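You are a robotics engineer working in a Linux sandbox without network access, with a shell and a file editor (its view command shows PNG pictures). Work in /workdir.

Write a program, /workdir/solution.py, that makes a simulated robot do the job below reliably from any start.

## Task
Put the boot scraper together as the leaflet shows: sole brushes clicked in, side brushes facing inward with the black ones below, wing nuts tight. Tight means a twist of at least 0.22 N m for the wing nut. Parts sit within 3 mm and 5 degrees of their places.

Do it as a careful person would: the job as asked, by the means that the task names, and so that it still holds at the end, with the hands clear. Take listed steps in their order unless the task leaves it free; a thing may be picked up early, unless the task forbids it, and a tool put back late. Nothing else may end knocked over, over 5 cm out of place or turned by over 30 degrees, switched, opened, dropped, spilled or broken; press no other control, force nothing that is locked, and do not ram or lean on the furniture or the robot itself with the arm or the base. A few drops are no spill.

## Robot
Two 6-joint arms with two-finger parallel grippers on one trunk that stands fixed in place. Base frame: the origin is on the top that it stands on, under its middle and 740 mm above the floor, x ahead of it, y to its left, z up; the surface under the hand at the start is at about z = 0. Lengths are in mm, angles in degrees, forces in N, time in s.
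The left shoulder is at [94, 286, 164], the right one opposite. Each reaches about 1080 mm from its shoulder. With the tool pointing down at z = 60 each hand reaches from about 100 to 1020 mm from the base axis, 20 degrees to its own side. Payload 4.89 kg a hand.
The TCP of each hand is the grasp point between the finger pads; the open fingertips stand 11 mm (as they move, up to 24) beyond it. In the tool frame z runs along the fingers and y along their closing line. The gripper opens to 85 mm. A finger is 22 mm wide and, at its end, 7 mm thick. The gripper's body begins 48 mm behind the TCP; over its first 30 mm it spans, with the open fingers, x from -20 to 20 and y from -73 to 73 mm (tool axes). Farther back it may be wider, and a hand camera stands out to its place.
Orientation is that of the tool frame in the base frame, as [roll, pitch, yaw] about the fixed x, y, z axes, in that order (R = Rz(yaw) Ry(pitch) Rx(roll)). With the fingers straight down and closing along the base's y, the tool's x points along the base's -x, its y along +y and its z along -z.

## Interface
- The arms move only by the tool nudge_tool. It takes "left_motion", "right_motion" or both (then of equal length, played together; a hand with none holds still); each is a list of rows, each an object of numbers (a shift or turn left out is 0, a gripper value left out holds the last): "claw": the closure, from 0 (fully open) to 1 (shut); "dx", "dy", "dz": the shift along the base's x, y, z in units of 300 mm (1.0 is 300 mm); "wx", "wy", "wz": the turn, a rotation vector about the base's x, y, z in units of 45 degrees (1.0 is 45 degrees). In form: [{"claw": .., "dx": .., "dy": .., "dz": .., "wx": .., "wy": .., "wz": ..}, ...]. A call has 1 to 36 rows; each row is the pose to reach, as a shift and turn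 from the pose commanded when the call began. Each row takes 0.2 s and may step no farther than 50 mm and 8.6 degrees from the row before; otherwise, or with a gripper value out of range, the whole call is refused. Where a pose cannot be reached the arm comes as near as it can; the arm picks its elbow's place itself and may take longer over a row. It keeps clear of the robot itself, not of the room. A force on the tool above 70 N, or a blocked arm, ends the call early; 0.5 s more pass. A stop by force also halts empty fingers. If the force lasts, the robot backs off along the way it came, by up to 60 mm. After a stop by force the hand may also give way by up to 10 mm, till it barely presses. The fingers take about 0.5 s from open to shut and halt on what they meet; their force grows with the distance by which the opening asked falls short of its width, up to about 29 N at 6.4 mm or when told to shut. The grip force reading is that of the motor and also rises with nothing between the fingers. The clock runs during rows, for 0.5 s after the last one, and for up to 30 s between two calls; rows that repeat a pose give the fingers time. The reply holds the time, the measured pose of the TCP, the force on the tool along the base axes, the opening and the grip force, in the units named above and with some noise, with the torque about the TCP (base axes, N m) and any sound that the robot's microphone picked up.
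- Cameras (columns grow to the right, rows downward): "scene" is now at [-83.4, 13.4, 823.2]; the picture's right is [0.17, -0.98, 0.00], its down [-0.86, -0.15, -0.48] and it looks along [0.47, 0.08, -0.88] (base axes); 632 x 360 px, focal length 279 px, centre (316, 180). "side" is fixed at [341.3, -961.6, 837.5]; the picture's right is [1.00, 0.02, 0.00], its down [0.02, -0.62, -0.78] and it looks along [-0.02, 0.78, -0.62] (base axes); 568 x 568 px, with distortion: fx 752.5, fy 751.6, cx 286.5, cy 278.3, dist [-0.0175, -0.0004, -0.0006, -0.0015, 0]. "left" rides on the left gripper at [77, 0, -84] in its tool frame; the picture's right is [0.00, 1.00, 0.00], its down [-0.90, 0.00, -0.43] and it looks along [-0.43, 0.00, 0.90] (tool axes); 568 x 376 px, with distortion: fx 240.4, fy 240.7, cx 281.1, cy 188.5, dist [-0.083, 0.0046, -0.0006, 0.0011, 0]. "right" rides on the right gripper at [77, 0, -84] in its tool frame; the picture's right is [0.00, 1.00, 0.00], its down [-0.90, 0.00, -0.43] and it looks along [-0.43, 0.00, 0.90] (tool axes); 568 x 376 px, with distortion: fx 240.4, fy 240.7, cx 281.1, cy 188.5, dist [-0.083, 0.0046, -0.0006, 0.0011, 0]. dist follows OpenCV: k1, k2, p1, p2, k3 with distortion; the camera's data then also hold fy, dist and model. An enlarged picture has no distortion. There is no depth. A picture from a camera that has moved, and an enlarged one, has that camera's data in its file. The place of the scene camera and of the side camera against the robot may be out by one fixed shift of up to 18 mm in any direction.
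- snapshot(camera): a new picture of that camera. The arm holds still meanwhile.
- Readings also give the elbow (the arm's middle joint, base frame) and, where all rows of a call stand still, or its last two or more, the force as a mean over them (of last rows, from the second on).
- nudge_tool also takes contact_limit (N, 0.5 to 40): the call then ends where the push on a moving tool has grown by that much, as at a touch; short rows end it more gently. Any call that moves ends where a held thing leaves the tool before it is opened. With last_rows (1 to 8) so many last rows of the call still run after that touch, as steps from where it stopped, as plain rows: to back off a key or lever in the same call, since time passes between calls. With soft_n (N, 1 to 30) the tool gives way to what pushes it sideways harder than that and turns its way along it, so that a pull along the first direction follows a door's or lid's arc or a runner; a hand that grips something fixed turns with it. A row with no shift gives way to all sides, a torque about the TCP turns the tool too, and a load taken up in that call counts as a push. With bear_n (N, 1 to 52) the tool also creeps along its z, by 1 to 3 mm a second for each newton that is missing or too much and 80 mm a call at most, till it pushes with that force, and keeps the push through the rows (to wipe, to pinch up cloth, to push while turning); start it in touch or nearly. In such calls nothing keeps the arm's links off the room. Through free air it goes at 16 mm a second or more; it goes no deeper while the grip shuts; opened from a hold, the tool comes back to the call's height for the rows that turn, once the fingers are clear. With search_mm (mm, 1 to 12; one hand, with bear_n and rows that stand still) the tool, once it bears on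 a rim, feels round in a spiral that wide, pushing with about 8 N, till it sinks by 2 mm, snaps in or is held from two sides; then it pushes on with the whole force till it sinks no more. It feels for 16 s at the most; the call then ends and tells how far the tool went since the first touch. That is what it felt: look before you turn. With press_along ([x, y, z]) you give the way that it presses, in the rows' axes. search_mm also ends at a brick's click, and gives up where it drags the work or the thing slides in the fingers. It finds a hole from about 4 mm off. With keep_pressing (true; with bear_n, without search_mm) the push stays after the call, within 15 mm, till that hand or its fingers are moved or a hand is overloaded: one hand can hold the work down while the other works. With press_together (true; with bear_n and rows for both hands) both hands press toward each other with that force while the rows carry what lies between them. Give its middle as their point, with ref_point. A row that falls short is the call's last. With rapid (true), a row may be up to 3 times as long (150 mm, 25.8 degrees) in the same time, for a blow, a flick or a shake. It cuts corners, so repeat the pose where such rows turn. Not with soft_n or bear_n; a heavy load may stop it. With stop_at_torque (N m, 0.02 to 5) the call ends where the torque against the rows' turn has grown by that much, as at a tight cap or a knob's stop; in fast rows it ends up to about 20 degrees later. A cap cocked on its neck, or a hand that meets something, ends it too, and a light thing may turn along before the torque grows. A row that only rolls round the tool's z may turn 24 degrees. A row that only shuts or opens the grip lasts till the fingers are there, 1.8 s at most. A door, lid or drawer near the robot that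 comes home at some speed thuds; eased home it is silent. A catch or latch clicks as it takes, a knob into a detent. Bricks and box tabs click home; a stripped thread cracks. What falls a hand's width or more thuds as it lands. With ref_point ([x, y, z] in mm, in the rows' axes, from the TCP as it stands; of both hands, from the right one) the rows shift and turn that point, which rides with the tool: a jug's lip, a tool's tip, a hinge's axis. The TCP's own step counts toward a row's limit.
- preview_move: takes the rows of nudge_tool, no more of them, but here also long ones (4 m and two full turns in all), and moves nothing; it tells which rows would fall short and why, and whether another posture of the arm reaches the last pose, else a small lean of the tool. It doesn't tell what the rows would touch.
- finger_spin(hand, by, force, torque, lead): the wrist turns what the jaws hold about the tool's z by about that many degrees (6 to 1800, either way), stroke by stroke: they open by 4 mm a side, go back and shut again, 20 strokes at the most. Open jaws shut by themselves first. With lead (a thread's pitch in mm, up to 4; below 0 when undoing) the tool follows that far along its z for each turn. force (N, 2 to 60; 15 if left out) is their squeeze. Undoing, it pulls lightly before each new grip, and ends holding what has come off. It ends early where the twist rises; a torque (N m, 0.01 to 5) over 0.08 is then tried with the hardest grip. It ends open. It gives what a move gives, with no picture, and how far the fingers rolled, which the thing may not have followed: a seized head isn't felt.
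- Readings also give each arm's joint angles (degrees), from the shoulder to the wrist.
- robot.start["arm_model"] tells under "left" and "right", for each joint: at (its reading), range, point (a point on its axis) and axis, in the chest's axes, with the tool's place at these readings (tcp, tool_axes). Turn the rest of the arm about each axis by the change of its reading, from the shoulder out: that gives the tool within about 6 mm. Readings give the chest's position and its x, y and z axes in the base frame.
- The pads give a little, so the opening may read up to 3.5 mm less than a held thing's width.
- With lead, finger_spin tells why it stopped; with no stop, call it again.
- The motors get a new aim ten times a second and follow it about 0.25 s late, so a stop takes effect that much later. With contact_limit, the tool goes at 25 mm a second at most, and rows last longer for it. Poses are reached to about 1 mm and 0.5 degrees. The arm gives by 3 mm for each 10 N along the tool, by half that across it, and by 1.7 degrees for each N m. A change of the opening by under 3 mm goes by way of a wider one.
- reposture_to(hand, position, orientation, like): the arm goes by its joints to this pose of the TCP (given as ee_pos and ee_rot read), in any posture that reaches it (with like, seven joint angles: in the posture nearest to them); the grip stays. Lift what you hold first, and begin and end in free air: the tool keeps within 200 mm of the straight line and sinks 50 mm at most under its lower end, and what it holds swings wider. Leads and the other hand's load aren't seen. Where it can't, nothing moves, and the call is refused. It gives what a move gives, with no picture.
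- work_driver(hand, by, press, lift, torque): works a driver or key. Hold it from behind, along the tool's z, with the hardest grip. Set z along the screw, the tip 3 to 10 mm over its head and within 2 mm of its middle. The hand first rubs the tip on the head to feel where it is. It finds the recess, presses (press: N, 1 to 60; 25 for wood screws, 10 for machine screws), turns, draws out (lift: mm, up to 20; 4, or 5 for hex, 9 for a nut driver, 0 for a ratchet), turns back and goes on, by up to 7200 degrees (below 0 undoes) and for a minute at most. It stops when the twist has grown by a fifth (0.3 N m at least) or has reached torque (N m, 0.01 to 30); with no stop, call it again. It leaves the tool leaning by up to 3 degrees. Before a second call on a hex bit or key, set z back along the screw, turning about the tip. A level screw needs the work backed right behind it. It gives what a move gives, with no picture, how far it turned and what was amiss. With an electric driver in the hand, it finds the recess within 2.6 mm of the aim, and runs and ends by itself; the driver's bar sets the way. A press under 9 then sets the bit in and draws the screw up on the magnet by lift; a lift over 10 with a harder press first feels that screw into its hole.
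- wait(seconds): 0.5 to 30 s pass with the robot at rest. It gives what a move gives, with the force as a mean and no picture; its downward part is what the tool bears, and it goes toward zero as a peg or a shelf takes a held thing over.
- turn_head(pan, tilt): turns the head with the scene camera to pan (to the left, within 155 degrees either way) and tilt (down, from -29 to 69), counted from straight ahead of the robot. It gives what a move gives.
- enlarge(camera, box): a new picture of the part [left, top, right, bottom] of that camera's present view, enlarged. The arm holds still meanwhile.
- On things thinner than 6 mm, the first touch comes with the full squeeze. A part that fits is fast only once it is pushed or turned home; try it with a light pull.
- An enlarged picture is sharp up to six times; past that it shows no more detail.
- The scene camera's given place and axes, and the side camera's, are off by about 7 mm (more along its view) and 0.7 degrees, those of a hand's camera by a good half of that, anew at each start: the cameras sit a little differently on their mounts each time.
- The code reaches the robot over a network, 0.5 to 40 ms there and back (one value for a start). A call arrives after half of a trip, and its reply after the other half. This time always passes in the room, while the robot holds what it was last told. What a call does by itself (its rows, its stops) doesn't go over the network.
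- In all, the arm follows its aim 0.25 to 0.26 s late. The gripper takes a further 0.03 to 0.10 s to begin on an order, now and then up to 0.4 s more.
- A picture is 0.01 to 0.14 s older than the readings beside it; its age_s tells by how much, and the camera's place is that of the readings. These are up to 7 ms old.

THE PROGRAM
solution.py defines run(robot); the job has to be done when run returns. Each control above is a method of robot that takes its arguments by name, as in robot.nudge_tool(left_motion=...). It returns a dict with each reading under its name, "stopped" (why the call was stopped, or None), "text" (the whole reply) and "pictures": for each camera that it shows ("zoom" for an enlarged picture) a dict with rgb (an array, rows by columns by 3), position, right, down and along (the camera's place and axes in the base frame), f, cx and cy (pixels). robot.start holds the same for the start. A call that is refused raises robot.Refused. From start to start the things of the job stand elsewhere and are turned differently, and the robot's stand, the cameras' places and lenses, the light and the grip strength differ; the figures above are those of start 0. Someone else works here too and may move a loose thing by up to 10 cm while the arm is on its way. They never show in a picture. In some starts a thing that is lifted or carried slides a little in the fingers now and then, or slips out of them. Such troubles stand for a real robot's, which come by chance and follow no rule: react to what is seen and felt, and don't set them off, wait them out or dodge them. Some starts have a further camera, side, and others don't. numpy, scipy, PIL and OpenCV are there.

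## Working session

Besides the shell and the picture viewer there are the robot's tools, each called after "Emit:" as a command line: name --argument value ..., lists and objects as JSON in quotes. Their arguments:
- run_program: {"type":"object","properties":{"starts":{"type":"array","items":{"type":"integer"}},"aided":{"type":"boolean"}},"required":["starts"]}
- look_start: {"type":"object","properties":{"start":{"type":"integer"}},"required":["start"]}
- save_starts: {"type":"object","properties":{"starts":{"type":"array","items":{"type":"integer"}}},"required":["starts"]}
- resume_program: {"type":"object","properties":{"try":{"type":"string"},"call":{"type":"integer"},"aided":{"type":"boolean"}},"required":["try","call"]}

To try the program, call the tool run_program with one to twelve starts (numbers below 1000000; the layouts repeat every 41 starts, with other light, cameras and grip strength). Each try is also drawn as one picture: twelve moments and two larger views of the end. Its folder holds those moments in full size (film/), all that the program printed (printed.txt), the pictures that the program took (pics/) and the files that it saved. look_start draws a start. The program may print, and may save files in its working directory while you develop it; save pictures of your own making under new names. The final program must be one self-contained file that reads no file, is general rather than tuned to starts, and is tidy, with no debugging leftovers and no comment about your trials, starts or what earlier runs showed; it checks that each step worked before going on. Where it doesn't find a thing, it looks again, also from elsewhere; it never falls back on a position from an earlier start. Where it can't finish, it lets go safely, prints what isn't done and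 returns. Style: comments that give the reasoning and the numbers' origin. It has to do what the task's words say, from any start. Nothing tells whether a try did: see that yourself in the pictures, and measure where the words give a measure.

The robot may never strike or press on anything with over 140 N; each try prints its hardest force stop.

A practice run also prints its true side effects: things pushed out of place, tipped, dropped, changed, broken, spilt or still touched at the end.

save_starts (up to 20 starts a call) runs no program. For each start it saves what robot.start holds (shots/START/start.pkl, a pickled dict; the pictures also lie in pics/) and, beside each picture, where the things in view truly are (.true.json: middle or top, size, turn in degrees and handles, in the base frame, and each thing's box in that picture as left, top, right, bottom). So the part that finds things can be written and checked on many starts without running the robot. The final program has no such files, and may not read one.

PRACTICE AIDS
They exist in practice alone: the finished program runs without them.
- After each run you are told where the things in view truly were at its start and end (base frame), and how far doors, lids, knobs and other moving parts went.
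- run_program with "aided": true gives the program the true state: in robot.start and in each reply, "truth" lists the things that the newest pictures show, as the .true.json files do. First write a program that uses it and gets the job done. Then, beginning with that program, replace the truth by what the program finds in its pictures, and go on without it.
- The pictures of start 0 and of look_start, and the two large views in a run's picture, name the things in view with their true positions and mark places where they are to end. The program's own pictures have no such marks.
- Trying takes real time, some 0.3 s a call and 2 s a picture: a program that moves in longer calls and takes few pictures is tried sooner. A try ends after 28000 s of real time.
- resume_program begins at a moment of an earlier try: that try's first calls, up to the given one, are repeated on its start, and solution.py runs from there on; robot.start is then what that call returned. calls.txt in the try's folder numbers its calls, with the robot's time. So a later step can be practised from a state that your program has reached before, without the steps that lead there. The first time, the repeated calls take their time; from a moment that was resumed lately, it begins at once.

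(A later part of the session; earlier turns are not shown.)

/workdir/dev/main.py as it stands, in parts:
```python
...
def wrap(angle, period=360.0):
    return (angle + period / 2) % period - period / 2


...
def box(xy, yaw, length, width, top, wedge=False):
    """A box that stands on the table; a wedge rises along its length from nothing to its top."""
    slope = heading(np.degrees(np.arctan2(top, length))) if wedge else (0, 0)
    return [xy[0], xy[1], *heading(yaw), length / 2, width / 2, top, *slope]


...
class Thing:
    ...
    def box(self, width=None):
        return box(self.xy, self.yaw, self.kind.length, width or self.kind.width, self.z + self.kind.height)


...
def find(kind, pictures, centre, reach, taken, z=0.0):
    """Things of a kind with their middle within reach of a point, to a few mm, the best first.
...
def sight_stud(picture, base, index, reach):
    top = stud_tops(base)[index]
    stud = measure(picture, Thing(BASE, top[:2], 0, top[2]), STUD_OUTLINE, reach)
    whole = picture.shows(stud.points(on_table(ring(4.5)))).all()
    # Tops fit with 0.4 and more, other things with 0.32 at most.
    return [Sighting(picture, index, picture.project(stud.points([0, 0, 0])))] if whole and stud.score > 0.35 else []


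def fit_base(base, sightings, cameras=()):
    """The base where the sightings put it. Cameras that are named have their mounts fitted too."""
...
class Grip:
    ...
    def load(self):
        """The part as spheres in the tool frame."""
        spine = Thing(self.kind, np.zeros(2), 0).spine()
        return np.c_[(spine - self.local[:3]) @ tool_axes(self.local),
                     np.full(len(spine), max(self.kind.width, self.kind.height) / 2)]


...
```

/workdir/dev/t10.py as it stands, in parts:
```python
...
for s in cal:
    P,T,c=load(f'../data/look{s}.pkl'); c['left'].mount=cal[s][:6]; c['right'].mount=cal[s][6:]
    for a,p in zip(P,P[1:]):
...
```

```bash
cd /workdir; cat runs/011_start0/log.txt 2>/dev/null | cut -c1-200 | head -90 || true; ls runs/011_start0; head -c 3000 runs/011_start0/printed.txt
```

```text
  exact 2 [-0.4   0.19  0.6  -0.1  -0.1   0.  ]
shut 184.6 [442.3, 100.8, 26.6] [179.6, 0.1, -52.0] F [0.4, -0.1, -0.2] M [0.01, 0.0, -0.03] w 16.9 28.9 []
up 186.0 [441.3, 99.6, 166.8] [179.6, 0.1, -52.0] F [0.4, -0.3, -0.7] M [-0.01, 0.0, -0.02] w 16.9 28.7 []
  exact 2 [-0.28  0.25  0.6  -0.   -0.2   0.2 ]
over 190.7 [328.0, 28.9, 131.4] [-180.0, -0.2, -59.8] F [0.1, 0.3, 0.1] M [0.01, 0.0, -0.03] w 16.9 28.9 []
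   truth {'name': 'wing nut', 'centre': [328.0, 29.0, 115.0], 'yaw': 121.0, 'tilt': 1, 'foot_top_z': [105.0, 126.0]}
bear 193.2 [327.7, 28.6, 126.5] [-179.9, 0.2, -59.8] F [0.2, -1.3, 2.2] M [-0.06, 0.04, 0.02] w 16.9 28.5 []
turn 0 195.6 [327.2, 29.8, 125.8] [-179.8, 0.0, 120.3] F [-3.9, 3.7, 0.9] M [0.08, 0.01, 0.05] w 16.9 28.9 []
   truth {'name': 'wing nut', 'centre': [327.0, 29.0, 109.0], 'yaw': -59.0, 'tilt': 0, 'foot_top_z': [99.0, 120.0]}
  exact 3 [ 0.12 -0.44 -0.57 -0.2   0.2   0.1 ]
turn 1 205.5 [327.4, 29.2, 124.8] [180.0, -0.1, 119.5] F [0.0, 4.3, 0.4] M [0.05, 0.0, 0.04] w 16.7 28.8 []
   truth {'name': 'wing nut', 'centre': [327.0, 29.0, 109.0], 'yaw': 121.0, 'tilt': 0, 'foot_top_z': [98.0, 119.0]}
  exact 2 [-0.13  0.04  0.65 -0.1   0.2  -0.  ]
turn 2 214.6 [327.3, 29.4, 125.1] [179.8, 0.3, 120.0] F [2.8, -3.3, -0.1] M [-0.08, 0.01, 0.03] w 16.8 29.2 []
   truth {'name': 'wing nut', 'centre': [327.0, 29.0, 108.0], 'yaw': -58.0, 'tilt': 0, 'foot_top_z': [98.0, 118.0]}
  exact 1 [-0.25  0.43  0.17 -0.2  -0.2   0.  ]
turn 3 223.2 [327.2, 29.2, 123.1] [-179.9, -0.2, 119.9] F [0.3, -0.2, 0.3] M [0.01, -0.02, 0.0] w 16.9 29.0 []
  exact 1 [-0.1   0.17  0.6   0.1  -0.1  -0.  ]
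turn 4 230.9 [327.4, 29.0, 124.1] [179.6, 0.1, 120.1] F [3.9, 1.5, -0.2] M [0.01, -0.02, 0.03] w 17.0 28.8 []
  exact 2 [ 0.21  0.24 -0.07  0.2   0.   -0.3 ]
turn 5 239.8 [327.4, 28.7, 123.1] [179.9, 0.2, 119.7] F [-0.3, 0.0, -0.3] M [0.0, -0.01, 0.04] w 16.9 28.1 []
  exact 0 [ 0.07 -0.31  0.05 -0.2   0.2   0.3 ]
turn 6 247.0 [327.4, 28.9, 122.4] [-179.9, 0.0, 120.1] F [0.2, -0.2, -0.5] M [0.0, 0.01, -0.01] w 16.9 28.6 []
  exact 0 [-0.27  0.07 -0.92  0.1   0.1   0.1 ]
turn 7 254.3 [327.1, 29.3, 121.3] [179.9, -0.2, 119.7] F [0.7, 4.2, -0.5] M [0.04, 0.0, 0.06] w 16.9 28.7 []
  exact 0 [ 0.   0.  -0.2  0.3 -0.   0. ]
turn 8 261.8 [327.2, 28.9, 120.9] [179.8, 0.3, 120.2] F [3.4, 1.8, -0.5] M [0.0, 0.0, 0.02] w 16.6 29.0 []
  exact 1 [ 0.06 -0.31  0.02  0.    0.2   0.1 ]
turn 9 270.2 [327.4, 28.8, 119.9] [179.9, 0.3, 120.0] F [-1.2, -0.6, 0.3] M [0.0, 0.02, -0.05] w 16.9 28.8 []
  exact 2 [ 0.1  -0.17 -0.15  0.1   0.   -0.2 ]
turn 10 279.6 [327.1, 29.3, 119.9] [-179.9, -0.1, 151.4] F [-0.4, -0.5, -0.1] M [0.0, 0.0, -0.04] w 15.7 28.6 ['stopped in row 8 (right hand): the torque grew by the amount asked; the commanded pose i
still 280.7 [327.1, 29.3, 119.9] [-179.9, 0.0, 151.4] F [0.9, -0.5, 0.4] M [-0.05, -0.03, -0.03] w 15.7 28.8 []
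   truth {'name': 'wing nut', 'centre': [327.0, 29.0, 103.0], 'yaw': -6.0, 'tilt': 0, 'foot_top_z': [93.0, 114.0]}
step 282.1 [327.1, 29.3, 119.8] [-179.9, 0.0, 147.6] F [0.1, 0.9, 1.0] M [0.02, 0.04, 0.05] w 15.7 28.5 []
step 284.2 [327.1, 29.3, 119.8] [-179.9, 0.0, 143.5] F [0.2, 0.0, 0.0] M [-0.01, 0.01, 0.09] w 15.7 28.6 []
step 285.5 [327.3, 29.1, 119.9] [-179.9, 0.0, 139.4] F [-0.2, -0.7, 0.3] M [-0.01, 0.0, 0.11] w 15.7 28.5 []
step 286.8 [327.3, 29.1, 119.9] [-179.9, 0.0, 135.6] F [0.3, 1.0, -0.5] M [-0.03, 0.05, 0.05] w 15.7 28.8 []
   truth {'name': 'wing nut', 'centre': [327.0, 29.0, 103.0], 'yaw': -21.0, 'tilt': 0, 'foot_top_z': [93.0, 114.0]}
step 288.2 [327.3, 29.1, 119.9] [-179.9, 0.0, 131.5] F [1.1, 0.0, -0.5] M [0.02, -0.06, 0.1] w 15.7 28.8 []
step 289.5 [327.3, 29.2, 119.9] [-179.7, 0.2, 127.5] F [-0.1, -3.5, 0.2] M [-0.07, 0.05, 0.06] w 16.3 28.9 []
step 290.8 [327.3, 29.3, 120.0] [-179.6, 0.2, 123.5] F [-0.6, -4.0, -0.5] M [-0.05, 0.03, 0.1] w 16.3 28.9 []
step 292.1 [327.3, 29.2, 120.0] [-179.7, 0.0, 119.6] F [1.2, -0.7, -0.1] M [-0.06, 0.05, 0.07] w 16.3 29.3 []
   truth {'name': 'wing nut', 'centre': [327.0, 29.0, 103.0], 'yaw': -35.0, 'tilt': 0, 'foot_top_z': [93.0, 114.0]}
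step 294.2 [327.3, 29.2, 120.0] [-179.7, 0.0, 115.7] F [0.5, 0.0, -0.1] M [0.01, 0.03, 0.11] w 16.3 28.7 []
step 295.6 [327.3, 29.2, 119.9] [-179.9, 0.0, 111.7] F [3.3, 1.1, 0.5] M [0.05, 0.0, 0.16] w 16.3 28.8 []
step 296.9 [327.2, 29.2, 119.9] [-180.0, 0.0, 107.7] F [4.2, 1.2, -0.9] M [-0.03, -0.07, 0.17] w 16.3 28.4 []
step 298.2 [327.2, 29.1, 119.9] [179.8, 0.0, 103.6] F [3.3, 0.1, -0.3] M [0.03, 0.03, 0.2] w 16.3 28.5 []
   truth {'name': 'wing nut', 'centre': [327.0, 29.0, 103.0], 'yaw': -50.0, 'tilt': 0, 'foot_top_z': [93.0, 114.0]}
step 299.6 [327.2, 29.1, 119.9] [179.9, 0.0, 99.7] F [3.7, 0.9, -0.1] M [0.03, -0.19, 0.23] w 16.3 29.2 []
step 300.9 [327.3, 29.1, 119.9] [179.9, 0.0, 95.8] F [0.0, 0.0, 0.1] M [-0.09, -0.1, 0.22] w 16.3 28.7 []
step 302.2 [327.3, 29.1, 119.9] [179.9, 0.1, 91.9] F [0.6, -1.4, 0.1] M [0.04, 0.14, 0.21] w 16.3 28.3 []
step 303.5 [327.3, 29.1, 119.9] [179.9, 0.1, 88.0] F [1.0, 0.9, 0.3] M [0.05, 0.11, 0.27] w 16.3 28.5 []
   truth {'name': 'wing nut', 'centre': [327.0, 29.0, 103.0], 'yaw': -65.0, 'tilt': 0, 'foot_top_z': [93.0, 113.0]}
step 304.9 [327.3, 29.1, 119.9] [179.9, 0.1, 84.0] F [1.5, 0.3, 0.2] M [0.09, 0.13, 0.26] w 16.3 28.6 []
step 306.2 [327.3, 29.1, 119.9] [179.9, 0.1, 79.9] F [-0.3, 0.8, 0.7] M [0.11, 0.07, 0.3] w 16.5 28.6 []
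step 308.3 [327.3, 29.0, 119.9] [179.8, 0.1, 76.0] F [-0.6, 0.2, -0.3] M [-0.14, -0.12, 0.36] w 16.5 28.8 []
step 309.6 [327.4, 29.1, 119.9] [179.9, 0.2, 72.0] F [-2.9, -0.9, -0.2] M [0.06, 0.11, 0.45] w 16.5 28.8 []
   truth {'name': 'wing nut', 'centre': [327.0, 29.0, 103.0], 'yaw': -79.0, 'tilt': 0, 'foot_top_z': [93.0, 113.0]}
step 311.0 [327.4, 29.1, 119.9] [179.9, 0.2, 68.3] F [-0.2, 0.6, 0.2] M [-0.23, -0.13, 0.55] w 16.5 28.6 []
step 312.3 [327.4, 29.0, 119.9] [179.9, 0.2, 64.2] F [-0.5, -0.4, 0.0] M [0.09, 0.08, 0.43] w 16.7 29.0 []
step 313.6 [327.3, 29.0, 119.8] [179.8, 0.1, 60.3] F [1.9, 0.6, 0.9] M [0.27, -0.02, 0.61] w 16.7 28.9 []
step 314.9 [327.3, 29.0, 119.8] [179.7, 0.1, 56.5] F [-0.4, -1.8, -0.3] M [0.0, 0.05, 0.51] w 17.2 28.8 []
   truth {'name': 'wing nut', 'centre': [327.0, 29.0, 103.0], 'yaw': -93.0, 'tilt': 0, 'foot_top_z': [93.0, 113.0]}
step 316.3 [327.3, 28.9, 119.8] [-180.0, -0.1, 52.7] F [0.8, 3.1, -0.1] M [-0.27, -0.03, 0.75] w 17.2 28.9 []
step 317.6 [327.5, 28.7, 119.7] [-179.5, 0.0, 50.0] F [-3.0, 7.6, -1.7] M [0.01, -0.07, 0.91] w 17.6 28.7 []
   truth {'name': 'wing nut', 'centre': [327.0, 29.0, 103.0], 'yaw': -99.0, 'tilt': 0, 'foot_top_z': [93.0, 113.0]}
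   truth {'name': 'scraper base', 'centre': [263.0, 124.0, 50.0], 'yaw': -90.0, 'tilt': 0, 'foot_top_z': [0.0, 101.0]}
open 319.7 [327.2, 28.8, 118.3] [-179.5, -0.1, 48.8] F [-0.5, 1.0, -1.1] M [-0.02, 0.02, -0.04] w 50.3 0.0 []
   truth {'name': 'wing nut', 'centre': [327.0, 29.0, 103.0], 'yaw': -99.0, 'tilt': 0, 'foot_top_z': [93.0, 113.0]}
calls.txt
film.png
log.txt
printed.txt
solution.py
```

```bash
cd /workdir; cat dev/t10.py; cd dev; cat > t13.py <<'EOF'
from util import *
import main as M, time,sys
np.set_printoptions(precision=2,suppress=True,linewidth=170)
cal=pickle.load(open('cal.pkl','rb'))
for s in (0,1,2,3,4,5,6,7,9,12,14,16,17,18):
    P,T,c=load(f'../data/look{s}.pkl')
    base=[t for t in T if t.kind is M.BASE][0]; obs={'left':[],'right':[]}
    for p in P:
        if p.meta['tag']=='base':
            F=M.find(M.BASE,[p],base.xy,40,[M.box((0,0),0,1,1,1)]); b=F[0] if F else base
            b.yaw=base.yaw+M.wrap(b.yaw-base.yaw,180)
        if p.meta['tag']=='stud':
            obs[p.meta['side']]+=M.sight_stud(p,b,p.meta['k'],12)
    R=[M.fit_base(b,obs[k],[c[k]]) for k in obs]
    print(s,[len(v) for v in obs.values()],R[0].xy-R[1].xy,'%.2f z %.2f %.2f'%(R[0].yaw-R[1].yaw,R[0].z,R[1].z),np.r_[c['left'].mount,c['right'].mount]-cal[s])
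EOF
python t13.py
```

```text
from util import *
import main as M, time,sys
np.set_printoptions(precision=2,suppress=True,linewidth=170)
cal=pickle.load(open('cal.pkl','rb')); R={}; ims=[]; rng=np.random.default_rng(0)
for s in cal:
    P,T,c=load(f'../data/look{s}.pkl'); c['left'].mount=cal[s][:6]; c['right'].mount=cal[s][6:]
    for a,p in zip(P,P[1:]):
        if p.meta['tag']!='lookzoom': continue
        t=min(T,key=lambda t:np.linalg.norm(t.xy-p.meta['xy'])); k=t.kind
        if len(sys.argv)>1 and sys.argv[1] not in k.name: continue
        t0=time.time(); F=M.find(k,[a,p],t.xy,25,[M.box((0,0),0,1,1,1)])
        if not F: print('nofind',s,k.name); continue
        f=F[0]; m=M.measure(p,f,M.OUTLINES[k],4,0 if k is M.SLEEVE else 8 if k is M.NUT else 3)
        per=M.PATTERNS[k][1] or 1e-6; hy=p.meta['pose'][5]
        e=lambda m:np.r_[(m.xy-t.xy)@M.about_z(hy)[:2,:2],M.wrap(m.yaw-t.yaw,per)]
        R.setdefault(k.name,[]).append(np.r_[f.score,e(f),m.score,e(m),time.time()-t0])
        if np.abs(e(m)[:2]).max()>1.1:
            im=p.rgb.copy()
            for u in p.project(m.points(M.OUTLINES[k].edges[:,:3])): cv2.circle(im,tuple(np.round(u).astype(int)),1,(255,0,0),-1)
            cv2.putText(im,'%d %s'%(s,e(m)),(5,20),0,.7,(255,255,0),2); ims.append(im)
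for k,v in R.items():
    v=np.array(v); print(k,len(v)); print('  mean',v.mean(0)); print('  std ',v.std(0)); print('  min ',v.min(0)); print('  max ',v.max(0))
if ims: save('a',grid(ims[:16],4,(426,283)))
0 [11, 11] [-0.08 -0.19] -0.53 z -0.05 -0.49 [-0.1  -0.19 -0.25 -0.05 -0.06  0.24  0.17  0.14  0.24  0.04  0.04 -0.22]
1 [11, 13] [-0.23 -0.02] 0.05 z 0.02 0.22 [ 0.04 -0.16  0.03 -0.02 -0.03  0.05  0.18  0.05 -0.16 -0.02 -0.06  0.09]
2 [11, 12] [-0.27 -0.15] -0.05 z -0.00 -0.15 [ 0.05 -0.3  -0.3  -0.06 -0.02 -0.02  0.08  0.05 -0.04  0.   -0.01 -0.01]
3 [10, 9] [0.21 0.4 ] -0.05 z 0.28 -0.21 [-0.01 -0.14 -0.31 -0.06  0.05 -0.12 -0.52  0.15  0.32  0.08  0.1  -0.16]
4 [12, 14] [0.32 0.38] -0.32 z 0.54 -0.06 [-0.11 -0.03 -0.36 -0.04  0.03  0.13  0.07  0.34  0.28  0.11  0.01 -0.2 ]
5 [12, 13] [-0.36  0.33] 0.43 z 0.57 0.04 [-0.19 -0.09 -0.27 -0.02  0.13 -0.2   0.27 -0.25  0.31 -0.04 -0.14  0.21]
6 [12, 12] [-0.03  0.6 ] -0.26 z -0.08 0.33 [-0.09 -0.2  -0.04 -0.04  0.02  0.08  0.87  0.39 -0.53  0.03 -0.2  -0.23]
7 [14, 13] [ 0.18 -0.28] -0.32 z 0.73 -0.01 [ 0.07  0.17 -0.25  0.01 -0.05  0.07 -0.03  0.09  0.3   0.07  0.08 -0.24]
9 [12, 12] [0.32 0.1 ] -0.07 z 0.37 -0.26 [-0.21 -0.07 -0.47 -0.06  0.04  0.02  0.34 -0.26  0.14 -0.02 -0.06 -0.1 ]
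12 [12, 13] [0.09 0.1 ] 0.42 z 0.23 0.33 [ 0.29  0.22  0.19  0.05  0.04 -0.37  0.14  0.04  0.02  0.01 -0.03  0.01]
14 [15, 15] [-0.19  0.46] 0.18 z 0.35 0.02 [-0.06 -0.   -0.16  0.    0.02  0.08 -0.1   0.12  0.13  0.04 -0.07  0.25]
16 [14, 14] [-0.25 -0.05] 0.10 z 0.06 -0.07 [-0.01  0.18 -0.08  0.05  0.01 -0.03  0.08 -0.25  0.06 -0.06 -0.03  0.05]
17 [11, 11] [0.24 0.05] -0.01 z 0.17 0.26 [-0.08  0.12  0.1   0.02  0.    0.05 -0.05 -0.03 -0.07  0.    0.01 -0.01]
18 [11, 11] [ 0.35 -0.27] 0.17 z 0.12 -0.29 [ 0.66  0.22 -0.44 -0.01 -0.1  -0.33 -0.48 -0.19 -0.07 -0.01  0.11 -0.12]
```

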